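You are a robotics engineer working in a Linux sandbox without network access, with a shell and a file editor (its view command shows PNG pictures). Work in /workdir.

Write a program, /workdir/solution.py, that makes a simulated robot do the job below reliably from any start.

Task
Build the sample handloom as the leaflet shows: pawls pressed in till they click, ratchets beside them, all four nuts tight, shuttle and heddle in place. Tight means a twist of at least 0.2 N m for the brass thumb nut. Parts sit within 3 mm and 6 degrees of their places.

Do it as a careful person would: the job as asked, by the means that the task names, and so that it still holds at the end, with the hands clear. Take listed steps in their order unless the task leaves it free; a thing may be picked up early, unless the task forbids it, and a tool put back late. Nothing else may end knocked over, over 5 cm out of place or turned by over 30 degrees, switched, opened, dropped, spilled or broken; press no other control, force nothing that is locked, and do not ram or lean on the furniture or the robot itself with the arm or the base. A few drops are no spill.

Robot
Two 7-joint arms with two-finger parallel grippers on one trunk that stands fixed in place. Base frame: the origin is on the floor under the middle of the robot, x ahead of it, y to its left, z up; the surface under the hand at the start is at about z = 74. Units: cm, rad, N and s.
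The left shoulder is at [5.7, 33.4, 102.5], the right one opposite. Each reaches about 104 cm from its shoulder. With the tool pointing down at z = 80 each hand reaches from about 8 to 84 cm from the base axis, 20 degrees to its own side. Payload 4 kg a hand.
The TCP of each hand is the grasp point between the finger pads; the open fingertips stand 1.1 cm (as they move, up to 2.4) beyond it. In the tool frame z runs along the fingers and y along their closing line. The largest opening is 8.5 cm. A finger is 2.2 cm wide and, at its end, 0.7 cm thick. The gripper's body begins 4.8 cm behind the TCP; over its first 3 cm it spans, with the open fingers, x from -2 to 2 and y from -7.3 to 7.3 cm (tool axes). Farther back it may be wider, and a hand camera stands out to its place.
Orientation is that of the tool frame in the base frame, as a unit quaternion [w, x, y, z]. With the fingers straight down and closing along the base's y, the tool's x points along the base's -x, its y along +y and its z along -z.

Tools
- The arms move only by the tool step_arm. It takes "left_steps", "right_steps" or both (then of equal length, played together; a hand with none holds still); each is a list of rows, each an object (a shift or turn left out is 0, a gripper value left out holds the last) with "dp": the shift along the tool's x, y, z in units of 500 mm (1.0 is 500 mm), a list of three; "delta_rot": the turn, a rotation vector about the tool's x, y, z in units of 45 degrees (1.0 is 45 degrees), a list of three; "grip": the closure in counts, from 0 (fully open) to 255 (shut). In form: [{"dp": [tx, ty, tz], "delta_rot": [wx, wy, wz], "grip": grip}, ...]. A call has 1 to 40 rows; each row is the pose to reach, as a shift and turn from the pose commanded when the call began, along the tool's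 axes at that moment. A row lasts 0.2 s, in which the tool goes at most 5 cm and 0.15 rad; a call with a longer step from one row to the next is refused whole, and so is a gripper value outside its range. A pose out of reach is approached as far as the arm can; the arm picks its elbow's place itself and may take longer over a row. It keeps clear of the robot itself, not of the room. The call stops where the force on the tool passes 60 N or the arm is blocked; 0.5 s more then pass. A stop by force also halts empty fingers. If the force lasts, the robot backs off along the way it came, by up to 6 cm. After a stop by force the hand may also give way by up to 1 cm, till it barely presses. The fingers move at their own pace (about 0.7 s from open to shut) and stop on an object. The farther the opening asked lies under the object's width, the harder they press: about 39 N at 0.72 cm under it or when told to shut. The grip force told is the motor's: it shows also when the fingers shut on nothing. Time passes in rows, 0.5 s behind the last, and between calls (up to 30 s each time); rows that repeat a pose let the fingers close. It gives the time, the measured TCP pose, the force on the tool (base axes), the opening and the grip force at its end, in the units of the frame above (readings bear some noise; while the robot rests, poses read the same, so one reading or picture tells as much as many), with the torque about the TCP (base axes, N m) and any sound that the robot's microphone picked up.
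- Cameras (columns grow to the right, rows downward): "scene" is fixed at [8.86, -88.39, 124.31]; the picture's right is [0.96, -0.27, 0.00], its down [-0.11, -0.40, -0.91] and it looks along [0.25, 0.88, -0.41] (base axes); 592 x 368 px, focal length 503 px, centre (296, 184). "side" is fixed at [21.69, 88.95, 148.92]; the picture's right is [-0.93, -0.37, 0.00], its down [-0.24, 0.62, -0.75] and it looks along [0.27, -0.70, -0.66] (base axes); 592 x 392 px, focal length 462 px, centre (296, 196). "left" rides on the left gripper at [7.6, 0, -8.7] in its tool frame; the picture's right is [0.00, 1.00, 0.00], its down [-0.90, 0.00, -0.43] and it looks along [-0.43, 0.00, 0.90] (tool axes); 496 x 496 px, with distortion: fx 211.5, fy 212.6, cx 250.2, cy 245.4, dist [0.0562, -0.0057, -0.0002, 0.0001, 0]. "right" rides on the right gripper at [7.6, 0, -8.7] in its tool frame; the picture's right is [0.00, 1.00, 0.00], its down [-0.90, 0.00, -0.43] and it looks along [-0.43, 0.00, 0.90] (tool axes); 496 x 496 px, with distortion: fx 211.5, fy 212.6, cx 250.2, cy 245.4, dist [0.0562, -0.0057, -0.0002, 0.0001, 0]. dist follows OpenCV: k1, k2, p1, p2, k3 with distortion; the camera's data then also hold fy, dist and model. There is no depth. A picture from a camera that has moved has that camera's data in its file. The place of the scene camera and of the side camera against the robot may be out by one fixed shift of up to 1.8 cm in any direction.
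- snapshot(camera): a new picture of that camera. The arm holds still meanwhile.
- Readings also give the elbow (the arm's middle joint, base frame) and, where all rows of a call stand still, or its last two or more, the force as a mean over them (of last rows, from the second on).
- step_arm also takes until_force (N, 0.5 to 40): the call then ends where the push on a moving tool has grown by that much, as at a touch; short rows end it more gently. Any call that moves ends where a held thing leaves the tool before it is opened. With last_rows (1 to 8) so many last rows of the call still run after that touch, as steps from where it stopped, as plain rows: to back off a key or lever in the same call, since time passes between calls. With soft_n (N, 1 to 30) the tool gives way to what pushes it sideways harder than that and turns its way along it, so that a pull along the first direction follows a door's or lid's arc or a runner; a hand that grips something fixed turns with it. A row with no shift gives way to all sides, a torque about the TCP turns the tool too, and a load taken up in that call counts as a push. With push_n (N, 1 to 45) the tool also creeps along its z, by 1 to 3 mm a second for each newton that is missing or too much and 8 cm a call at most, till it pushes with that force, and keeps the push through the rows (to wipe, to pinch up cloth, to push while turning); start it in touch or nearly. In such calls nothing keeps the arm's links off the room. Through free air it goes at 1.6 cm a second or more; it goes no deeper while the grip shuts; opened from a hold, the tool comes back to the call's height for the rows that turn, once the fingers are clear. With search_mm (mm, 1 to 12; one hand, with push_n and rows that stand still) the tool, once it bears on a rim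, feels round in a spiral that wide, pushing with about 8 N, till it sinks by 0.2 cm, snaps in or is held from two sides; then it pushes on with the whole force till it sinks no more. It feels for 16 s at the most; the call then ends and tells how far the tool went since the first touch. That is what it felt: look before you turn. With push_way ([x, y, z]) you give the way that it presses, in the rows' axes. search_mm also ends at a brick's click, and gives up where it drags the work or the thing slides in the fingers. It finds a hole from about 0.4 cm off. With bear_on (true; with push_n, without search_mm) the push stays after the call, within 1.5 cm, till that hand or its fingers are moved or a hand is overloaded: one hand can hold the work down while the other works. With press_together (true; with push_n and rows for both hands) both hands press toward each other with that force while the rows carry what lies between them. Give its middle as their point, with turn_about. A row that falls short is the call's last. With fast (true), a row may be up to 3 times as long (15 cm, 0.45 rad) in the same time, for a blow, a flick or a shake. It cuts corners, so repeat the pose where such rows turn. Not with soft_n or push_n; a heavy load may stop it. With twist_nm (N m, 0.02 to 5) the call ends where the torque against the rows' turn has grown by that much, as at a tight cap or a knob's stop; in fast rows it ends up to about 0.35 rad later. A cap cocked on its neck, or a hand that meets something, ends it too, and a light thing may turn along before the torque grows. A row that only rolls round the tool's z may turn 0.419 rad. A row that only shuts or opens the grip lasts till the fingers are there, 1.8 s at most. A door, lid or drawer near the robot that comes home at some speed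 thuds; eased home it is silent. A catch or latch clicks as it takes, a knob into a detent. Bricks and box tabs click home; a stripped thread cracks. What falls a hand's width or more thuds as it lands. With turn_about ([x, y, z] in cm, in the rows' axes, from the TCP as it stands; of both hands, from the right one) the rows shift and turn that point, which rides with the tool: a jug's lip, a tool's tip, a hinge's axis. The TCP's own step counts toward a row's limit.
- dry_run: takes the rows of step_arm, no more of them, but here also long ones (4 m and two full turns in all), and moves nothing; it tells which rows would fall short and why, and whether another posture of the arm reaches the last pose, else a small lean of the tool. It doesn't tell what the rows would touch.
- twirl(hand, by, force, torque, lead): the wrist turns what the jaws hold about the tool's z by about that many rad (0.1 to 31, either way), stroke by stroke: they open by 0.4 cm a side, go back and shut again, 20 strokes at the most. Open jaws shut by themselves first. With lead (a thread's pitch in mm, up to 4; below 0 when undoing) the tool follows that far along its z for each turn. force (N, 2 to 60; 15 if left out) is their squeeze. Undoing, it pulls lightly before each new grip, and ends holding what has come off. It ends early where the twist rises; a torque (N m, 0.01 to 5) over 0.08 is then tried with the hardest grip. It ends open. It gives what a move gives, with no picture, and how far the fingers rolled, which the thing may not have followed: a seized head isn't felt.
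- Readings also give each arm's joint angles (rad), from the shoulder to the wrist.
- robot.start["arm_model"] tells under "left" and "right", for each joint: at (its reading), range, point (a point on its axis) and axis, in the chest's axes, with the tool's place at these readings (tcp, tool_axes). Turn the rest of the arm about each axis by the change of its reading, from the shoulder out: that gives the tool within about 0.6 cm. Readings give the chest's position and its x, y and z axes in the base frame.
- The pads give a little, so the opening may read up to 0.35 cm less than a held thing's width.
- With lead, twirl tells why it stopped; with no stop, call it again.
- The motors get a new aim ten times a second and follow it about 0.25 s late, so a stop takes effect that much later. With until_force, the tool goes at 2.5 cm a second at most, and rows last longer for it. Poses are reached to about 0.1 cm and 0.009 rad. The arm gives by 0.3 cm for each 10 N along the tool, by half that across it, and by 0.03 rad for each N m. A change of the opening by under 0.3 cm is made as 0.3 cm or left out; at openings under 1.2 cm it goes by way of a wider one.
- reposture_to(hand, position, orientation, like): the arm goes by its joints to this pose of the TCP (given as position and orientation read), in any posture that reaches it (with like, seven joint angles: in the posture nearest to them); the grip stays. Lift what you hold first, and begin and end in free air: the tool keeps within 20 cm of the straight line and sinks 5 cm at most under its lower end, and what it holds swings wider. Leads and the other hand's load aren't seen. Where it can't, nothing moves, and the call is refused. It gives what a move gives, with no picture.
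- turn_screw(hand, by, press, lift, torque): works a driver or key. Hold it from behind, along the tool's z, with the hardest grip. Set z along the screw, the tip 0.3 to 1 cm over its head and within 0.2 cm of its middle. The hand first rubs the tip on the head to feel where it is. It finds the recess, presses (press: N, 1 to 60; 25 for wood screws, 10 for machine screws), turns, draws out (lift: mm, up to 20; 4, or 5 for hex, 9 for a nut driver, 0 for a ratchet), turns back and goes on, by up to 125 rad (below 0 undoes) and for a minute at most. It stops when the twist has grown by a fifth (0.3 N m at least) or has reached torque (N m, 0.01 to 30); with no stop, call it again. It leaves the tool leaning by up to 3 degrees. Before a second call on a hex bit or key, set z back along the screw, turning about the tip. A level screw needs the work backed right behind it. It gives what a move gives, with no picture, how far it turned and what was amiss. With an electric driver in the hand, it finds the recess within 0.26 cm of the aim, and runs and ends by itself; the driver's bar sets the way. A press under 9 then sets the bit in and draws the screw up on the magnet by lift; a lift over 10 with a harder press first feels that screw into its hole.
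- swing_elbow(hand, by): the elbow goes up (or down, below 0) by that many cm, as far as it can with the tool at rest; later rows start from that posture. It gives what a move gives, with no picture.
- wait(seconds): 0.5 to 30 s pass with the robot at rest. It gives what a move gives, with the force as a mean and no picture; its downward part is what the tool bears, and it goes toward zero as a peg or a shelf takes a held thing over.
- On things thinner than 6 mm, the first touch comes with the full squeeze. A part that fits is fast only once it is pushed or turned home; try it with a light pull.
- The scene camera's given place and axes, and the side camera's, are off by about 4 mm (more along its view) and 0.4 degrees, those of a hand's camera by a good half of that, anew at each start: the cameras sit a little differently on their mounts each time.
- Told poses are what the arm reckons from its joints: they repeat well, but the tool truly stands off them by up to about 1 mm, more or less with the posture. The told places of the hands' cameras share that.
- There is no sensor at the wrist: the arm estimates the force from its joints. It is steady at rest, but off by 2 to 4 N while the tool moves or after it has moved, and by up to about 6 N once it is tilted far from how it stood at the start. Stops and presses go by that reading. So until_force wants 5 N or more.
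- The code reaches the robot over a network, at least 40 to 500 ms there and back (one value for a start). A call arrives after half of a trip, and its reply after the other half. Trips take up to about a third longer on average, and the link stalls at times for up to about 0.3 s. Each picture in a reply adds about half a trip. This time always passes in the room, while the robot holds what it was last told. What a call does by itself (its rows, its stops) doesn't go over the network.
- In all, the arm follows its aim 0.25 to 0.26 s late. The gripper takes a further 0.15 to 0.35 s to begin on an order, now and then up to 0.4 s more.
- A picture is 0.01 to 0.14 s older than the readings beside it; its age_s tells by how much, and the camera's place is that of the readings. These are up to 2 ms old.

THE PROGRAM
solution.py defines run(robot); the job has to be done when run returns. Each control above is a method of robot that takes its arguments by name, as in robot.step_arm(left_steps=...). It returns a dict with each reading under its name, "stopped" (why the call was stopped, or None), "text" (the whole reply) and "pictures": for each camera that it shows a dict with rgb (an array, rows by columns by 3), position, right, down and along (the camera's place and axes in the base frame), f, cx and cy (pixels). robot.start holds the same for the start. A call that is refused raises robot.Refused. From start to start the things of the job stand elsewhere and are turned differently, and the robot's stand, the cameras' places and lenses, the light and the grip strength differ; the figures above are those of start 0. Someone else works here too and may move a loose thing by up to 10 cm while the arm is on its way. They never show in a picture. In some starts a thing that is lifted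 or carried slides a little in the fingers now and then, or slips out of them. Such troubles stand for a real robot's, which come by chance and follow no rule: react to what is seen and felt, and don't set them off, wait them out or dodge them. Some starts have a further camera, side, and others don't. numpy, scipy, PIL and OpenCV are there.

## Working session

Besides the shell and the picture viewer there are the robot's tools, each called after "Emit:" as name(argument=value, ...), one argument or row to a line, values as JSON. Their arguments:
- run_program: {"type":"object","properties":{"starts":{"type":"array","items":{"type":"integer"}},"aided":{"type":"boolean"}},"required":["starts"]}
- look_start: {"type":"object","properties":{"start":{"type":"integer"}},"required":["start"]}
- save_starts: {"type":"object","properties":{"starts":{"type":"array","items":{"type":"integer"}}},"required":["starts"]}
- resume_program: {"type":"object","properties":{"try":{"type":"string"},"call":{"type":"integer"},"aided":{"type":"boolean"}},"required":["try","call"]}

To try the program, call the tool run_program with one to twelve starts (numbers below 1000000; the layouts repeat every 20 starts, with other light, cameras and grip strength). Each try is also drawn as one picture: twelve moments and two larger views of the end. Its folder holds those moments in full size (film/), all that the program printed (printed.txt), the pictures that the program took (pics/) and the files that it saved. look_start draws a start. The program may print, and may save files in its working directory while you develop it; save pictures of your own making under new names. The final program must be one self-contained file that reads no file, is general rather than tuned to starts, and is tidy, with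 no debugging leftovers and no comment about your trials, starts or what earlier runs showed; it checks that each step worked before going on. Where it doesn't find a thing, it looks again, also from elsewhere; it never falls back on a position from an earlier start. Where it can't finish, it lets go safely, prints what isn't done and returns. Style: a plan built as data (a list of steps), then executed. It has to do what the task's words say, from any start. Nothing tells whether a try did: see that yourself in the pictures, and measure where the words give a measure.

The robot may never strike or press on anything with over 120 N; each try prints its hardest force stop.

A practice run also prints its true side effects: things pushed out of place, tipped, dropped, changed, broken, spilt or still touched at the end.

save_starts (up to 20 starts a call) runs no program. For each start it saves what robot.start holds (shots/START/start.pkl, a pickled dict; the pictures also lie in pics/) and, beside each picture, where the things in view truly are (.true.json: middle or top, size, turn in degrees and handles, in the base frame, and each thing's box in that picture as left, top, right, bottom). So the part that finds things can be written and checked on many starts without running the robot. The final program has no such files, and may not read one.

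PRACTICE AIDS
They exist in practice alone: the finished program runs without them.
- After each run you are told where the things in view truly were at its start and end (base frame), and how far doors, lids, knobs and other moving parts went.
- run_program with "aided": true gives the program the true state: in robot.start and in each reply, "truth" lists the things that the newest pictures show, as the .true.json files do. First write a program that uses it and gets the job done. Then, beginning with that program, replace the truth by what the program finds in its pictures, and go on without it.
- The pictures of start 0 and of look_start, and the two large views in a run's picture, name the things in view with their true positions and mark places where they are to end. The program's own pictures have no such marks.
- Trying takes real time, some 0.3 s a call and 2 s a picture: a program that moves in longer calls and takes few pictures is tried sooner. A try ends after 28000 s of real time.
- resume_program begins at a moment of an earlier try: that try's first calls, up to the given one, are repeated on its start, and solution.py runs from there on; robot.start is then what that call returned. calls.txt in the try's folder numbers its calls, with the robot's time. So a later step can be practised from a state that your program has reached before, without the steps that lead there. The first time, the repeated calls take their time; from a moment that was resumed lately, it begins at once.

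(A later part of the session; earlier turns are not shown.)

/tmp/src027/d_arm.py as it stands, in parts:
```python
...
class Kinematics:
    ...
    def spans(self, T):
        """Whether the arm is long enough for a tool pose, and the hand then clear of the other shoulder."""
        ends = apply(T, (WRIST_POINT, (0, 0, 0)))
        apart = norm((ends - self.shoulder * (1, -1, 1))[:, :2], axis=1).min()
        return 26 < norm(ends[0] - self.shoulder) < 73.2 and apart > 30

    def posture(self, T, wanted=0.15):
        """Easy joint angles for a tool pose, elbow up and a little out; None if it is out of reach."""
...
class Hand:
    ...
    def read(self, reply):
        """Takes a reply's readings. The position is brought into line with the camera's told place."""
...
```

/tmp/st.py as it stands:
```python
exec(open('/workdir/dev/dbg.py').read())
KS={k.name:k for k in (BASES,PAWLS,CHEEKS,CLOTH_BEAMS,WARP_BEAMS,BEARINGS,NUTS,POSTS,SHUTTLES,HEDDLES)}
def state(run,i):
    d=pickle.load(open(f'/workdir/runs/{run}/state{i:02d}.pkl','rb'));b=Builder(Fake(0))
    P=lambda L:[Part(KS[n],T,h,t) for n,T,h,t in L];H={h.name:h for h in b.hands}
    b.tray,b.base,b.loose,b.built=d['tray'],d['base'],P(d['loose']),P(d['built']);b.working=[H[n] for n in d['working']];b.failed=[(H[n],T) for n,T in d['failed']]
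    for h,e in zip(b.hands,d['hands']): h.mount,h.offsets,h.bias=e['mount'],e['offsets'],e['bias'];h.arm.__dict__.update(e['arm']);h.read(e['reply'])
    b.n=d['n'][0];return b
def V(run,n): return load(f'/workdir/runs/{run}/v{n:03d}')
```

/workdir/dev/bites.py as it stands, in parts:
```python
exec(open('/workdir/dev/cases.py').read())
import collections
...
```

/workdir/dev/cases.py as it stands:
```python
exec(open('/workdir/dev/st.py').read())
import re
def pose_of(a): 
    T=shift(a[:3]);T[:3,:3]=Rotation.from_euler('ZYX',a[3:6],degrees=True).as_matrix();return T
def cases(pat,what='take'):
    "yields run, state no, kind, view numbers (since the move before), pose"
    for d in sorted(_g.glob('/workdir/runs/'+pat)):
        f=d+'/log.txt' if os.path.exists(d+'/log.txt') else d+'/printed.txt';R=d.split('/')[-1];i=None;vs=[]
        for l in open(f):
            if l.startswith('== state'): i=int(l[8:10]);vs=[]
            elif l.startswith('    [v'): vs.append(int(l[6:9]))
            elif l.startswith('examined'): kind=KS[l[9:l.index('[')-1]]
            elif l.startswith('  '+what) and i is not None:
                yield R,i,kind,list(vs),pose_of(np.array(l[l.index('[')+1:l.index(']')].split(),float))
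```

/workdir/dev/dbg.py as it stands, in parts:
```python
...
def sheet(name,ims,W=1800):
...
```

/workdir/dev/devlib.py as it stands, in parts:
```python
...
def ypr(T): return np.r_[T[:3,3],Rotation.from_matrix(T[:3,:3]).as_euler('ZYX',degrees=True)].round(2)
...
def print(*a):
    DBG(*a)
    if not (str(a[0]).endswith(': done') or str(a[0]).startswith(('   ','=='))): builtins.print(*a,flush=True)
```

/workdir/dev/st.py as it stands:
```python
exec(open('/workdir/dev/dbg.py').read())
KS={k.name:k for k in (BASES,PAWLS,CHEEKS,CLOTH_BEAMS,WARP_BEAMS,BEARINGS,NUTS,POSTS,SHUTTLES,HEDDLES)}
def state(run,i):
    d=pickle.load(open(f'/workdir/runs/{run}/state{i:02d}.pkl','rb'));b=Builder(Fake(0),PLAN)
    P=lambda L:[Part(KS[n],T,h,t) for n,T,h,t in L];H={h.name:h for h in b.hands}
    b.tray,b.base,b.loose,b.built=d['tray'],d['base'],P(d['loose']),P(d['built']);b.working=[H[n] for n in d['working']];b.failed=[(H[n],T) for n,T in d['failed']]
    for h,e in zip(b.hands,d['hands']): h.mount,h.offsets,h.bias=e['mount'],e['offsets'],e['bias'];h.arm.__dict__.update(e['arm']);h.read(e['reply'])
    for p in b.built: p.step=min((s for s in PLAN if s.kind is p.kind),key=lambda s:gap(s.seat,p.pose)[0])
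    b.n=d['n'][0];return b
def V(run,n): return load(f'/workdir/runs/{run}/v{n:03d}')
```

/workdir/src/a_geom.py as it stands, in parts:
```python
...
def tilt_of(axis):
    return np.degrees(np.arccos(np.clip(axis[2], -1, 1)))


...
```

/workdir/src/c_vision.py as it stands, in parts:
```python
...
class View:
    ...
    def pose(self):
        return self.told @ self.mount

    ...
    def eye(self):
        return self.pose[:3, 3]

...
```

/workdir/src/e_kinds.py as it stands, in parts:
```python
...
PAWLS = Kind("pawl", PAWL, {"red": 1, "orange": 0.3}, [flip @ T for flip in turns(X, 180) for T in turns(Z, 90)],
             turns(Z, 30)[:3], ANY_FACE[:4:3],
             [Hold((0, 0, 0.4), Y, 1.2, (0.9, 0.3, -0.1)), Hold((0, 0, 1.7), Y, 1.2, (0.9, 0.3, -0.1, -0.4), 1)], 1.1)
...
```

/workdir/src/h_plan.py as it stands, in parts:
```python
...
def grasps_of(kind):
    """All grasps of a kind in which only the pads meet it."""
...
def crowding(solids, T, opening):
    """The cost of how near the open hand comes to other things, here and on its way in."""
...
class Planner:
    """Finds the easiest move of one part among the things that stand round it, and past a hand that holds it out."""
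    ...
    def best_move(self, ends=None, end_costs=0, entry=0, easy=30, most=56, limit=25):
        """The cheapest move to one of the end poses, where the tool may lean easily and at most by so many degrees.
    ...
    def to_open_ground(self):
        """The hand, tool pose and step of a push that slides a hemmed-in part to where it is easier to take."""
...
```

```bash
cd /workdir; cat > /tmp/t188.py <<'E'
exec(open('/workdir/dev/cases.py').read())
R='028_start188';b=state(R,1)
p=[p for p in b.loose if p.kind is PAWLS][0]
print(ypr(p.pose),p.pose[:3,:3].round(2),ypr(b.tray),ypr(b.base))
ims=[raw(V(R,n),1.5) for n in (50,51)]
sheet('a',ims)
pl=Planner(b,p)
print(pl.best_move(limit=200).cost)
for g in grasps_of(PAWLS):
    for tw in PAWLS.twins:
        for k,a in enumerate(g.approaches):
            T=p.pose@tw@a
            lean=tilt_of(-T[:3,2])
            if lean<62:
                print(g.hold.point,k,round(lean),ypr(T),[h.arm.spans(T) for h in b.hands],[h.arm.posture(T,0.08) is not None for h in b.hands],crowding(pl.solids,T,2.0)) if (k==0 and lean<20) or (b.hands[1].arm.spans(T) and crowding(pl.solids,T,2.0)<100) else None
print(pl.to_open_ground())
E
OMP_NUM_THREADS=1 python3 -W ignore /tmp/t188.py | cut -c1-170 | head -70
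```

```text
[  75.64  -21.55   75.38 -121.77   90.     94.35] [[-0.   -0.59 -0.81]
 [-0.   -0.81  0.59]
 [-1.    0.   -0.  ]] [64.65 -2.77 76.4  -0.28  0.   -0.  ] [63.11 -2.23 76.4  -0.22  0.   -0.  ]
200
(0, 0, 0.4) 0 15 [  75.64  -21.55   76.88  143.88  -15.   -180.  ] [np.False_, np.False_] [False, False] 1000.0
(0, 0, 0.4) 0 15 [ 75.63 -21.55  76.88 -36.12 -15.   180.  ] [np.False_, np.True_] [False, True] 1000.0
(0, 0, 0.4) 0 15 [  75.76  -21.64   77.46  143.88  -15.   -180.  ] [np.False_, np.False_] [False, False] 1000.0
(0, 0, 0.4) 0 15 [ 75.51 -21.46  77.46 -36.12 -15.   180.  ] [np.False_, np.True_] [False, True] 1000.0
(0, 0, 0.4) 0 15 [  75.85  -21.71   77.85  143.88  -15.   -180.  ] [np.False_, np.False_] [False, False] 1000.0
(0, 0, 0.4) 0 15 [ 75.43 -21.4   77.85 -36.12 -15.   180.  ] [np.False_, np.True_] [False, True] 1000.0
(0, 0, 0.4) 0 0 [  75.31  -21.32   76.93  143.88    0.   -180.  ] [np.False_, np.True_] [False, True] 1000.0
(0, 0, 0.4) 0 0 [ 75.96 -21.79  76.93 -36.12  -0.   180.  ] [np.False_, np.True_] [False, True] 1000.0
(0, 0, 0.4) 0 0 [  75.31  -21.32   77.53  143.88    0.   -180.  ] [np.False_, np.True_] [False, True] 1000.0
(0, 0, 0.4) 0 0 [ 75.96 -21.79  77.53 -36.12  -0.   180.  ] [np.False_, np.True_] [False, True] 1000.0
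(0, 0, 0.4) 0 0 [  75.31  -21.32   77.93  143.88    0.   -180.  ] [np.False_, np.True_] [False, True] 1000.0
(0, 0, 0.4) 0 0 [ 75.96 -21.79  77.93 -36.12  -0.   180.  ] [np.False_, np.True_] [False, True] 1000.0
(0, 0, 0.4) 0 15 [  74.99  -21.08   76.88  143.88   15.   -180.  ] [np.False_, np.True_] [False, True] 1000.0
(0, 0, 0.4) 0 15 [ 76.28 -22.02  76.88 -36.12  15.   180.  ] [np.False_, np.False_] [False, False] 1000.0
(0, 0, 0.4) 0 15 [  74.86  -20.99   77.46  143.88   15.   -180.  ] [np.False_, np.True_] [False, True] 1000.0
(0, 0, 0.4) 0 15 [ 76.41 -22.12  77.46 -36.12  15.   180.  ] [np.False_, np.False_] [False, False] 1000.0
(0, 0, 0.4) 0 15 [  74.78  -20.93   77.85  143.88   15.   -180.  ] [np.False_, np.True_] [False, True] 1000.0
(0, 0, 0.4) 0 15 [ 76.49 -22.18  77.85 -36.12  15.   180.  ] [np.False_, np.False_] [False, False] 1000.0
(0, 0, 0.4) 0 15 [ 74.99 -21.08  76.88 -36.12 -15.   180.  ] [np.False_, np.True_] [False, True] 1000.0
(0, 0, 0.4) 0 15 [  76.28  -22.02   76.88  143.88  -15.   -180.  ] [np.False_, np.False_] [False, False] 1000.0
(0, 0, 0.4) 0 15 [ 74.86 -20.99  77.46 -36.12 -15.   180.  ] [np.False_, np.True_] [False, True] 1000.0
(0, 0, 0.4) 0 15 [  76.41  -22.12   77.46  143.88  -15.   -180.  ] [np.False_, np.False_] [False, False] 1000.0
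(0, 0, 0.4) 0 15 [ 74.78 -20.93  77.85 -36.12 -15.   180.  ] [np.False_, np.True_] [False, True] 1000.0
(0, 0, 0.4) 0 15 [  76.49  -22.18   77.85  143.88  -15.   -180.  ] [np.False_, np.False_] [False, False] 1000.0
(0, 0, 0.4) 0 0 [ 75.31 -21.32  76.93 -36.12  -0.   180.  ] [np.False_, np.True_] [False, True] 1000.0
(0, 0, 0.4) 0 0 [  75.96  -21.79   76.93  143.88    0.   -180.  ] [np.False_, np.True_] [False, True] 1000.0
(0, 0, 0.4) 0 0 [ 75.31 -21.32  77.53 -36.12  -0.   180.  ] [np.False_, np.True_] [False, True] 1000.0
(0, 0, 0.4) 0 0 [  75.96  -21.79   77.53  143.88    0.   -180.  ] [np.False_, np.True_] [False, True] 1000.0
(0, 0, 0.4) 0 0 [ 75.31 -21.32  77.93 -36.12  -0.   180.  ] [np.False_, np.True_] [False, True] 1000.0
(0, 0, 0.4) 0 0 [  75.96  -21.79   77.93  143.88    0.   -180.  ] [np.False_, np.True_] [False, True] 1000.0
(0, 0, 0.4) 0 15 [ 75.64 -21.55  76.88 -36.12  15.   180.  ] [np.False_, np.False_] [False, False] 1000.0
(0, 0, 0.4) 0 15 [  75.63  -21.55   76.88  143.88   15.   -180.  ] [np.False_, np.True_] [False, True] 1000.0
(0, 0, 0.4) 0 15 [ 75.76 -21.64  77.46 -36.12  15.   180.  ] [np.False_, np.False_] [False, False] 1000.0
(0, 0, 0.4) 0 15 [  75.51  -21.46   77.46  143.88   15.   -180.  ] [np.False_, np.True_] [False, True] 1000.0
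(0, 0, 0.4) 0 15 [ 75.85 -21.71  77.85 -36.12  15.   180.  ] [np.False_, np.False_] [False, False] 1000.0
(0, 0, 0.4) 0 15 [  75.43  -21.4    77.85  143.88   15.   -180.  ] [np.False_, np.True_] [False, True] 1000.0
(0, 0, 0.4) 0 15 [ 75.64 -21.55  76.88 -36.12  15.   180.  ] [np.False_, np.False_] [False, False] 1000.0
(0, 0, 0.4) 0 15 [  75.63  -21.55   76.88  143.88   15.   -180.  ] [np.False_, np.True_] [False, True] 1000.0
(0, 0, 0.4) 0 15 [ 75.76 -21.64  77.46 -36.12  15.   180.  ] [np.False_, np.False_] [False, False] 1000.0
(0, 0, 0.4) 0 15 [  75.51  -21.46   77.46  143.88   15.   -180.  ] [np.False_, np.True_] [False, True] 1000.0
(0, 0, 0.4) 0 15 [ 75.85 -21.71  77.85 -36.12  15.   180.  ] [np.False_, np.False_] [False, False] 1000.0
(0, 0, 0.4) 0 15 [  75.43  -21.4    77.85  143.88   15.   -180.  ] [np.False_, np.True_] [False, True] 1000.0
(0, 0, 0.4) 0 0 [ 75.31 -21.32  76.93 -36.12  -0.   180.  ] [np.False_, np.True_] [False, True] 1000.0
(0, 0, 0.4) 0 0 [  75.96  -21.79   76.93  143.88    0.   -180.  ] [np.False_, np.True_] [False, True] 1000.0
(0, 0, 0.4) 0 0 [ 75.31 -21.32  77.53 -36.12  -0.   180.  ] [np.False_, np.True_] [False, True] 1000.0
(0, 0, 0.4) 0 0 [  75.96  -21.79   77.53  143.88    0.   -180.  ] [np.False_, np.True_] [False, True] 1000.0
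(0, 0, 0.4) 0 0 [ 75.31 -21.32  77.93 -36.12  -0.   180.  ] [np.False_, np.True_] [False, True] 1000.0
(0, 0, 0.4) 0 0 [  75.96  -21.79   77.93  143.88    0.   -180.  ] [np.False_, np.True_] [False, True] 1000.0
(0, 0, 0.4) 0 15 [ 74.99 -21.08  76.88 -36.12 -15.   180.  ] [np.False_, np.True_] [False, True] 1000.0
(0, 0, 0.4) 0 15 [  76.28  -22.02   76.88  143.88  -15.   -180.  ] [np.False_, np.False_] [False, False] 1000.0
(0, 0, 0.4) 0 15 [ 74.86 -20.99  77.46 -36.12 -15.   180.  ] [np.False_, np.True_] [False, True] 1000.0
(0, 0, 0.4) 0 15 [  76.41  -22.12   77.46  143.88  -15.   -180.  ] [np.False_, np.False_] [False, False] 1000.0
(0, 0, 0.4) 0 15 [ 74.78 -20.93  77.85 -36.12 -15.   180.  ] [np.False_, np.True_] [False, True] 1000.0
(0, 0, 0.4) 0 15 [  76.49  -22.18   77.85  143.88  -15.   -180.  ] [np.False_, np.False_] [False, False] 1000.0
(0, 0, 0.4) 0 15 [  74.99  -21.08   76.88  143.88   15.   -180.  ] [np.False_, np.True_] [False, True] 1000.0
(0, 0, 0.4) 0 15 [ 76.28 -22.02  76.88 -36.12  15.   180.  ] [np.False_, np.False_] [False, False] 1000.0
(0, 0, 0.4) 0 15 [  74.86  -20.99   77.46  143.88   15.   -180.  ] [np.False_, np.True_] [False, True] 1000.0
(0, 0, 0.4) 0 15 [ 76.41 -22.12  77.46 -36.12  15.   180.  ] [np.False_, np.False_] [False, False] 1000.0
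(0, 0, 0.4) 0 15 [  74.78  -20.93   77.85  143.88   15.   -180.  ] [np.False_, np.True_] [False, True] 1000.0
(0, 0, 0.4) 0 15 [ 76.49 -22.18  77.85 -36.12  15.   180.  ] [np.False_, np.False_] [False, False] 1000.0
(0, 0, 0.4) 0 0 [  75.31  -21.32   76.93  143.88    0.   -180.  ] [np.False_, np.True_] [False, True] 1000.0
(0, 0, 0.4) 0 0 [ 75.96 -21.79  76.93 -36.12  -0.   180.  ] [np.False_, np.True_] [False, True] 1000.0
(0, 0, 0.4) 0 0 [  75.31  -21.32   77.53  143.88    0.   -180.  ] [np.False_, np.True_] [False, True] 1000.0
(0, 0, 0.4) 0 0 [ 75.96 -21.79  77.53 -36.12  -0.   180.  ] [np.False_, np.True_] [False, True] 1000.0
(0, 0, 0.4) 0 0 [  75.31  -21.32   77.93  143.88    0.   -180.  ] [np.False_, np.True_] [False, True] 1000.0
(0, 0, 0.4) 0 0 [ 75.96 -21.79  77.93 -36.12  -0.   180.  ] [np.False_, np.True_] [False, True] 1000.0Exception ignored on flushing sys.stdout:
BrokenPipeError: [Errno 32] Broken pipe
```

View /workdir/v/a.png

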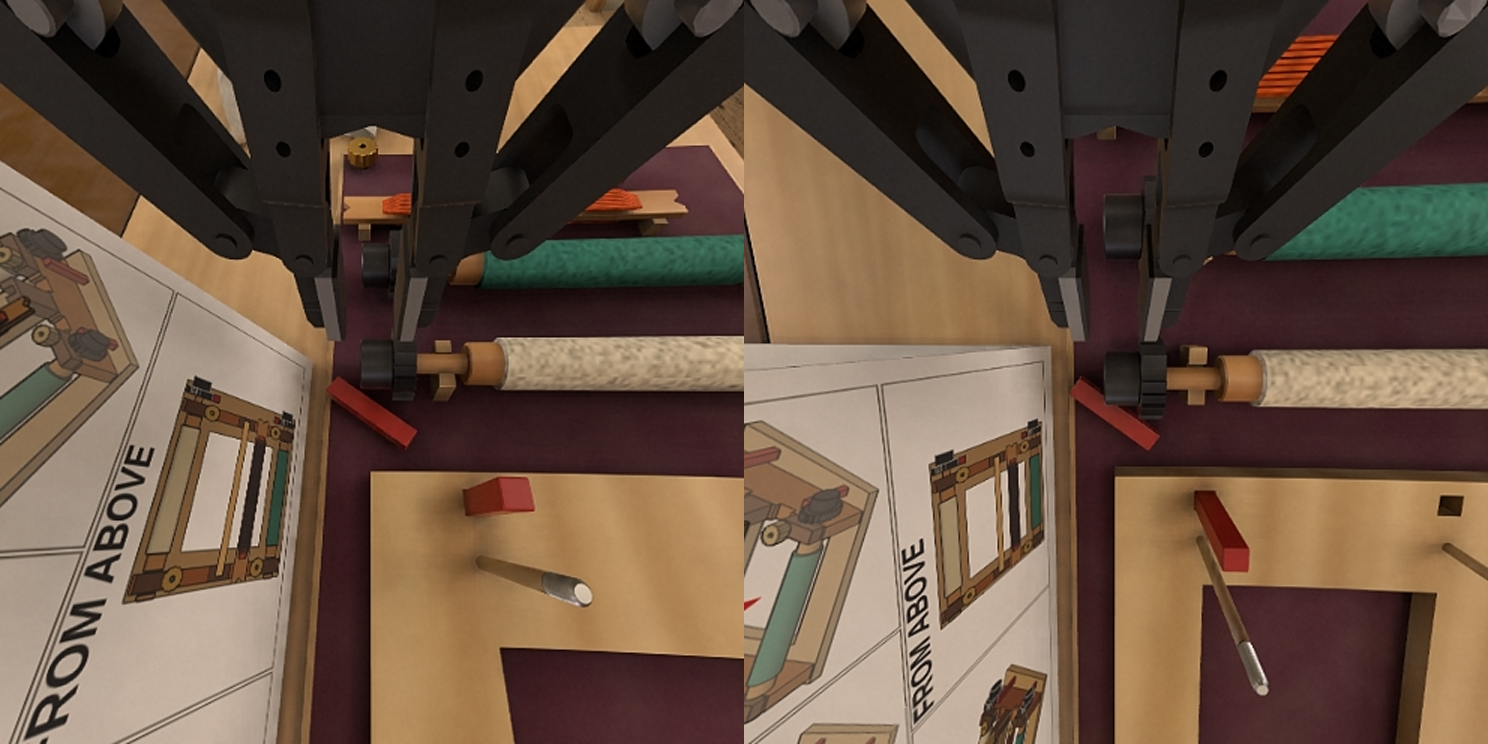

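```bash
cd /workdir; cat src/b_kit.py; cat > /tmp/t184.py <<'E'
exec(open('/workdir/dev/cases.py').read())
R='028_start184'
ims=[raw(V(R,n),1.2) for n in (279,280,316)]
R='028_start186'
import re
sheet('b',ims)
E
OMP_NUM_THREADS=1 python3 -W ignore /tmp/t184.py; grep -n "found thumb\|slipped\|DROP\|no longer\|state" runs/028_start184/log.txt | head -60
```

```text
# ---------------------------------------------------------------- the kit and the hand

TABLE_Z = 74.0
STUD_X, STUD_Y, STUD_TOP = 7.2, 11.5, 8.2
SOCKET_X, SOCKET_Y = 7.06, -14.15
AXLE_X, SHUTTLE_X, BEARING_HOLE = 10.0, -3.8, 1.7
BASE_THICK, BOARD_THICK = 1.6, 0.8
BASE_Z = TABLE_Z + BOARD_THICK + BASE_THICK
SIDES = (-1, 1)


def make_base():
    z = (-BASE_THICK, 0)
    socket = (SOCKET_Y - 0.63, SOCKET_Y + 0.63)
    solids = box(12.5, (8.5, 13.2), z) + box(12.5, (-8.5, socket[1]), z) + box(12.5, (socket[0], -15.65), z)
    solids += box(SOCKET_X - 0.63, socket, z)
    for s in SIDES:
        solids += box((7 * s, 12.5 * s), 8.5, z) + box(((SOCKET_X + 0.63) * s, 12.5 * s), socket, z)
        solids += union(rod(Z, (0, STUD_TOP), 0.3, (s * STUD_X, t * STUD_Y, 0)) for t in SIDES)
    return Shape(solids, step=0.6)


def make_cheek():
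    solids = box(12.2, 1, (-2.5, 1.0))
    for s in SIDES:
        for x0, x1, top in ((1.25, 2.35, 2.5), (2.35, 5.27, 1.9), (5.27, 9.36, 2.5), (9.36, 10.64, 1.6), (10.64, 12.2, 2.5)):
            solids += box((s * x0, s * x1), 1, (1.0, top))
        solids += box(1.25, (0.57 * s, s), (1.0, 2.5))
    return Shape(solids, holes(0.33, (-STUD_X, 0, 2.5), (STUD_X, 0, 2.5)), step=0.5)


def make_beam():
    sections = (((13.21, 12.56), 1.08), ((12.56, -13.49), 0.59), (10.25, 1.25), (8.4, 1.53),
                ((-13.49, -14.68), 2.05), ((-14.68, -16.55), 1.42))
    return Shape(union(rod(Y, extent, radius) for extent, radius in sections), step=0.5, faint=0.11)


def make_bearing():
    solids = box(2.9, 1, (-0.4, 0.7)) + box((-2.9, 0.4), 1, (-0.7, -0.4)) + box((1.8, 2.9), 1, (-0.7, -0.4))
    return Shape(solids, holes(0.33, (-BEARING_HOLE, 0, -0.7), (-BEARING_HOLE, 0, 0.7)))


def make_post():
    solids = box(1.19, 0.48, (-2.7, -1.44)) + box(1.8, 1, (-1.44, -0.68)) + box(1.8, (0.51, 1), (-0.68, 2.7))
    return Shape(solids + union(box((0.645 * s, 1.8 * s), (-1, 0.51), (-0.68, 2.7)) for s in SIDES))


def make_heddle():
    solids = union(box(0.6, 11.95, (3.0 * s, 4.4 * s)) + box(0.6, (10.15 * s, 11.95 * s), 3.0) for s in SIDES)
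    joints = [ring(((0, y), (0.6, y)), 4.4 * s, 0.15) for y in (10.15, 11.95) for s in SIDES]
    return Shape(solids + box(0.03, 10.15, 3.0), joints, step=0.6, faint=0.16)


def make_shuttle():
    stick, yarn = ((1.3, 0), (1.3, 13.2), (0.6, 13.2), (0, 12.72)), ((1.08, 0), (1.08, 8.3), (0.72, 10), (0, 10))
    edges = [ring(quarter, s * z, 0.7) for quarter, z in ((stick, 0.22), (yarn, 0.3)) for s in SIDES]
    return Shape(box(1.3, 13.2, 0.22) + box(0.7, 9, 0.55), edges, sharp=False)


BASE, CHEEK, BEAM, BEARING = make_base(), make_cheek(), make_beam(), make_bearing()
POST, HEDDLE, SHUTTLE = make_post(), make_heddle(), make_shuttle()
PAWL = Shape(box(0.6, 0.6, 3.0))
NUT = Shape(rod(Z, (-0.3, 0.8), 1.33) + rod(Z, (-0.8, -0.3), 0.73), holes(0.29, (0, 0, -0.8), (0, 0, 0.8)), step=0.25)

# The tray that the kit comes on and what stands round it, from the middle of the base's top as it is laid out.
TABLE = box(90, 120, (-12, TABLE_Z - BASE_Z))
BOARD = box((-20.85, 14.05), (-45.75, 42.25), (TABLE_Z - BASE_Z, -BASE_THICK))
HOLDERS = union(box(half_x, half_y, (-BASE_THICK, top)).moved(shift(x, y, 0)) for x, y, half_x, half_y, top in (
    (10, 33.7, 2.25, 1.2, 0), (10, 39.2, 2.25, 1.2, 0), (-17, -6.8, 1.3, 1.3, 0), (-17, -12.8, 1.3, 1.3, 0),
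    (0, 27.2, 7, 0.35, 0), (0, 29.2, 7, 0.35, 0), (-11.3, -35.8, 0.5, 1.75, -0.3), (11.3, -35.8, 0.5, 1.75, -0.3),
    (-16.3, -21.2, 0.5, 1.6, 0.9), (6.7, -21.2, 0.5, 1.6, 0.9), (-16.3, -28.9, 0.5, 1.6, 0.9), (6.7, -28.9, 0.5, 1.6, 0.9)))
HEDDLE_IN_RACK = shift(0, 28.2, 2.75) @ turn(Z, 90)
LEAFLET = box((0, 16), (-24.5, 18.5), (-2, 31)).moved(shift(15.3, 0, -2.2) @ turn(Y, 29.4)) + box((24, 48), (-24.5, 18.5), (-3, 10))
RAGS = box((8, 29), (46, 68), (-3, 0.6)) + box((10, 29), (-49.5, -68), (-3, 0))


def finger_tip(opening):
    """How far the fingertips stand beyond the TCP."""
    return np.sqrt(5.75 ** 2 - (opening / 2 - 0.57) ** 2) - 3.3


def pads(opening):
    tip = finger_tip(opening)
    return union(box(1.1, (s * opening / 2, s * (opening / 2 + 0.75)), (tip - 3.8, tip)) for s in SIDES)


def links(opening):
    """The links that carry the pads, in the tool's frame."""
    tip, pad = finger_tip(opening), opening / 2
    knuckle = np.interp(opening, (0, 4, 8.5), (-6.4, -7.3, -8.8))
    out = Solids()
    for s in SIDES:
        joint = (0, s * (pad + 2.55), tip - 5.1)
        out += bar((0, s * (pad + 0.6), tip - 3.6), joint, 1.4, 0.55)
        out += bar((0, s * (pad + 0.75), tip - 4.1), (0, s * 1.3, -7.8), 1.95, 0.6)
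        out += bar(joint, (0, s * 6.1, knuckle), 1.4, 0.55)
    return out


PALM = box(3.0, 3.8, (-6.3, -9)) + box(1.4, 6.7, (-7.5, -9.5)) + rod(Z, (-8, -14), 3.8)
WRIST = (rod(Z, (-14, -34), 4.7) + box((3.5, 10.3), 1.8, (-7.8, -13)) + box((4, 7.5), 4.6, (-14, -18.5))
         + box((-6, -3.5), 2.2, (-8, -13)))
BODY_SKIN = (PALM + WRIST).skin(1.6)


def gripper(opening):
    return pads(opening) + links(opening) + PALM


@functools.lru_cache(None)
def hand_skin(opening):
    """Points on the hand, and the extra room that each wants: none at the pads, most at the wrist."""
    groups = (pads(opening).skin(0.45), 0), (links(opening).skin(0.9), 0.15), (BODY_SKIN, 0.9)
    return np.concatenate([p for p, _ in groups]), np.concatenate([np.full(len(p), extra) for p, extra in groups])
21:found thumb nut [56.99 -43.51 75.41 0 0 0] 0.72
22:found thumb nut [52.22 -49.52 74.85 -77.4 12.16 0] 0.69
23:found thumb nut [30.1 -46.02 75.44 0 0 0] 0.73
75:found thumb nut [51.78 49.23 75.93 6.33 69.17 180] 0.49
76:== state00 at call 130
88:DROP [51.5 -16.85 84.9 89.79 0 0]
89:back pawl: a pawl slipped out of the right hand
120:== state01 at call 193
130:DROP [49.71 -13.92 83.95 166.86 -83.12 93.54]
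132:front pawl: a pawl slipped out of the right hand
175:== state02 at call 275
196:== state03 at call 303
217:== state04 at call 327
241:== state05 at call 353
265:== state06 at call 381
275:DROP [39.15 35.69 86.33 -36.64 -5.51 -7.42]
277:back left bearing block: a bearing block slipped out of the left hand
315:== state07 at call 459
322:front left bearing block: the bearing block is no longer where it was
335:A bearing block is no longer where it was.
370:== state08 at call 546
402:== state09 at call 591
412:DROP [46.8 22.46 88.45 28.64 38.91 -66.18]
414:front right bearing block: a bearing block slipped out of the left hand
451:== state10 at call 662
461:DROP [59.55 -35.47 88.61 119.94 0 0.26]
463:back left nut: a thumb nut slipped out of the right hand
472:found thumb nut [60.69 -30.32 74.6 0 0 0] 0.77
511:== state11 at call 740
554:== state12 at call 799
564:DROP [60.61 -30.17 81.72 -0.21 0.01 9.82]
565:back right nut: a thumb nut slipped out of the right hand
574:found thumb nut [60.6 -29.08 74.36 0 0 0] 0.75
586:found thumb nut [52.19 47.32 75.43 15.64 79.26 180] 0.52
636:== state13 at call 919
642:A thumb nut is no longer where it was.
647:found thumb nut [50.26 47.13 75.39 -166.78 90 0] 0.46
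653:A thumb nut is no longer where it was.
658:found thumb nut [51.84 48.46 75.09 11.44 78.98 180] 0.55
664:A thumb nut is no longer where it was.
669:found thumb nut [51.04 52.29 75.61 -180 0 180] 0.46
675:found thumb nut [50.29 47.12 74.68 -165.06 90 0] 0.48
676:A thumb nut is no longer where it was.
682:found thumb nut [52.01 45.73 74.74 18.45 86.69 0] 0.58
694:A thumb nut is no longer where it was.
699:found thumb nut [51.84 46.03 74.63 19.56 90 0] 0.52
718:A thumb nut is no longer where it was.
723:found thumb nut [53.69 40.66 75.25 33.02 80.72 180] 0.52
729:found thumb nut [50.41 46.33 75.83 -168.64 90 -180] 0.48
730:A thumb nut is no longer where it was.
736:found thumb nut [56.67 40.49 75.26 68.46 90 0] 0.42
737:A thumb nut is no longer where it was.
743:found thumb nut [50.27 44.29 75.43 -166.29 90 180] 0.51
744:A thumb nut is no longer where it was.
750:found thumb nut [50.02 44.26 74.71 -172.98 89.81 -180] 0.43
754:front right nut: the thumb nut is no longer where it was
774:found thumb nut [56.66 41.23 75.15 62.99 51.31 180] 0.52
783:found thumb nut [51.54 45.45 75.46 -175.4 84 0] 0.53
784:A thumb nut is no longer where it was.
790:A thumb nut is no longer where it was.
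```

View /workdir/v/b.png

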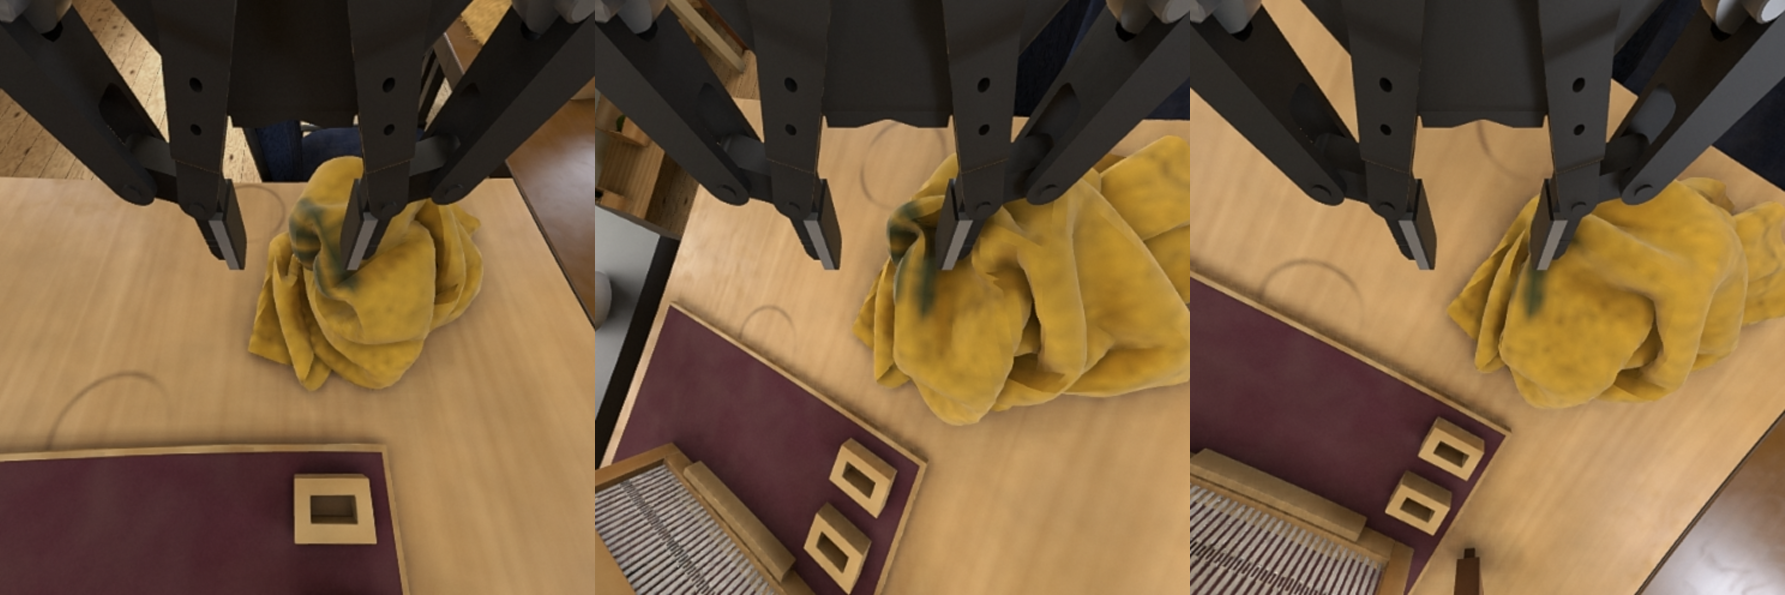

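```bash
cd /workdir; sed -n 1,76p runs/028_start184/log.txt | grep -v '^    \[v' | cut -c1-150; cat > /tmp/t184.py <<'E'
exec(open('/workdir/dev/cases.py').read())
R='028_start184'
for n in (1,5,10,14,20,30,40,50,100,200,279,380):
    v=V(R,n);t=v.d['truth']
    if t: print(n,[(x.get('name'),x.get('middle') or x.get('top')) for x in t if 'nut' in x.get('name','')])
E
OMP_NUM_THREADS=1 python3 -W ignore /tmp/t184.py
```

```text
calibrated right [44.41 -2.72 76.44 -0.38 0.01 0.02] [0.17 -0.02 0.24 0.18 0.08 -0.15] 0.74
found cloth beam [39.43 -31.68 77.17 89.78 0 0.04] 0.70
found warp beam [39.44 -23.95 77.14 89.67 0 0.04] 0.69
found shuttle [44.45 -38.58 76.23 89.74 -0.01 0.02] 0.69
found pawl [27.36 -15.45 77.92 -88.9 0 0] 0.72
found pawl [27.35 -9.48 77.82 171.13 0 0] 0.62
found thumb nut [56.99 -43.51 75.41 0 0 0] 0.72
found thumb nut [52.22 -49.52 74.85 -77.4 12.16 0] 0.69
found thumb nut [30.1 -46.02 75.44 0 0 0] 0.73
calibrated left [44.62 -2.68 76.52 0.11 0.01 0.01] [-0.05 -0.15 -0.36 0.03 -0.14 0.02] 0.82
found heddle [44.37 25.48 79.16 90.11 -0.07 -0.05] 0.84
found cheek [44.34 20.17 77.23 -179.84 -0.01 0] 0.83
found cheek [44.36 14.99 77.23 0.17 -0.01 0] 0.84
found bearing block [45.36 30.98 75.47 0.19 0 0] 0.82
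found bearing block [25.08 30.68 75.31 -92.98 0 0.01] 0.82
found bearing block [36.16 28.43 75.42 -1.19 0 0] 0.89
found heddle block [34.53 32.58 77.41 -165.23 0.02 0] 0.76
found bearing block [27.95 40.46 75.09 -52.81 -9.82 -8.42] 0.81
found heddle block [61.68 26.6 76.62 -54.67 0 0] 0.77
found thumb nut [51.78 49.23 75.93 6.33 69.17 180] 0.49
== state00 at call 130
1 [('brass thumb nut', None), ('brass thumb nut', None)]
5 [('brass thumb nut', None), ('brass thumb nut', None)]
10 [('brass thumb nut', None), ('brass thumb nut', None)]
14 [('brass thumb nut', None), ('brass thumb nut', None)]
20 [('brass thumb nut', None), ('brass thumb nut', None)]
30 [('brass thumb nut', None), ('brass thumb nut', None)]
40 [('brass thumb nut', None), ('brass thumb nut', None)]
50 [('brass thumb nut', None), ('brass thumb nut', None)]
100 [('brass thumb nut', None), ('brass thumb nut', None)]
200 [('brass thumb nut', None), ('brass thumb nut', None)]
279 [('brass thumb nut', None), ('brass thumb nut', None)]
380 [('brass thumb nut', None), ('brass thumb nut', None)]
```

```bash
cd /workdir; cat > /tmp/t184.py <<'E'
exec(open('/workdir/dev/cases.py').read())
R='028_start184'
v=V(R,10);print([x for x in v.d['truth'] if 'nut' in x['name']])
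for n in range(9,45):
    v=V(R,n);print(n,v.d['hand'],v.eye.round(0),[x.get('position') or x.get('centre') or list(x.values())[1] for x in (v.d['truth'] or []) if 'nut' in x['name']])
sheet('a',[raw(V(R,n),0.9) for n in (10,11,12,13,14,35,36,37)])
E
OMP_NUM_THREADS=1 python3 -W ignore /tmp/t184.py | cut -c1-400
```

```text
[{'name': 'brass thumb nut', 'centre': [30.3, -46.0, 75.6], 'size': [2.7, 2.7, 1.6], 'yaw': 26.0, 'tilt': 0, 'foot_top_z': [74.8, 76.4]}, {'name': 'brass thumb nut', 'centre': [36.0, -50.0, 75.3], 'size': [2.7, 2.7, 1.6], 'yaw': -171.0, 'tilt': 90, 'foot_top_z': [73.5, 77.1]}]
9 right [ 38. -15. 102.] [[30.3, -46.0, 75.6], [36.0, -50.0, 75.3]]
10 right [ 43. -31. 102.] [[30.3, -46.0, 75.6], [36.0, -50.0, 75.3]]
11 right [ 41. -46. 102.] [[30.3, -46.0, 75.6], [36.0, -50.0, 75.3]]
12 right [ 55. -46. 102.] [[30.3, -46.0, 75.6], [36.0, -50.0, 75.3]]
13 right [ 67. -46. 102.] [[30.3, -46.0, 75.6], [36.0, -50.0, 75.3]]
14 right [ 61. -29. 102.] [[30.3, -46.0, 75.6], [36.0, -50.0, 75.3]]
15 left [ 35.  -3. 105.] [[30.3, -46.0, 75.6], [36.0, -50.0, 75.3]]
16 left [ 56.  -4. 104.] [[30.3, -46.0, 75.6], [36.0, -50.0, 75.3]]
17 left [ 47. -17. 102.] [[30.3, -46.0, 75.6], [36.0, -50.0, 75.3]]
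18 left [ 47.  12. 102.] [[30.3, -46.0, 75.6], [36.0, -50.0, 75.3]]
19 left [ 35.  21. 102.] [[30.3, -46.0, 75.6], [36.0, -50.0, 75.3]]
20 left [ 34.  25. 101.] [[30.3, -46.0, 75.6], [36.0, -50.0, 75.3]]
21 left [ 47.  30. 102.] [[30.3, -46.0, 75.6], [36.0, -50.0, 75.3]]
22 left [ 42.  18. 104.] [[30.3, -46.0, 75.6], [36.0, -50.0, 75.3]]
23 left [ 57.  19. 104.] [[30.3, -46.0, 75.6], [36.0, -50.0, 75.3]]
24 left [ 61.  37. 104.] [[30.3, -46.0, 75.6], [36.0, -50.0, 75.3]]
25 left [ 49.  31. 104.] [[30.3, -46.0, 75.6], [36.0, -50.0, 75.3]]
26 left [ 32.  21. 102.] [[30.3, -46.0, 75.6], [36.0, -50.0, 75.3]]
27 left [ 31.  25. 102.] [[30.3, -46.0, 75.6], [36.0, -50.0, 75.3]]
28 left [ 44.  31. 102.] [[30.3, -46.0, 75.6], [36.0, -50.0, 75.3]]
29 left [ 46.  22. 102.] [[30.3, -46.0, 75.6], [36.0, -50.0, 75.3]]
30 left [ 61.  24. 102.] [[30.3, -46.0, 75.6], [36.0, -50.0, 75.3]]
31 left [ 66.  42. 102.] [[30.3, -46.0, 75.6], [36.0, -50.0, 75.3]]
32 left [ 54.  36. 102.] [[30.3, -46.0, 75.6], [36.0, -50.0, 75.3]]
33 right [ 27.  -6. 102.] [[30.3, -46.0, 75.6], [36.0, -50.0, 75.3]]
34 right [ 31. -22. 102.] [[30.3, -46.0, 75.6], [36.0, -50.0, 75.3]]
35 right [ 29. -37. 102.] [[30.3, -46.0, 75.6], [36.0, -50.0, 75.3]]
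36 right [ 43. -37. 102.] [[30.3, -46.0, 75.6], [36.0, -50.0, 75.3]]
37 right [ 55. -37. 102.] [[30.3, -46.0, 75.6], [36.0, -50.0, 75.3]]
38 right [ 49. -20. 102.] [[30.3, -46.0, 75.6], [36.0, -50.0, 75.3]]
39 right [ 31.   6. 103.] [[30.3, -46.0, 75.6], [36.0, -50.0, 75.3]]
40 right [ 47.   6. 103.] [[30.3, -46.0, 75.6], [36.0, -50.0, 75.3]]
41 left [ 32.   7. 102.] [[30.3, -46.0, 75.6], [36.0, -50.0, 75.3]]
42 left [ 32.  24. 102.] [[30.3, -46.0, 75.6], [36.0, -50.0, 75.3]]
43 left [ 45.  30. 102.] [[30.3, -46.0, 75.6], [36.0, -50.0, 75.3]]
44 left [ 46.  17. 104.] [[30.3, -46.0, 75.6], [36.0, -50.0, 75.3]]
```

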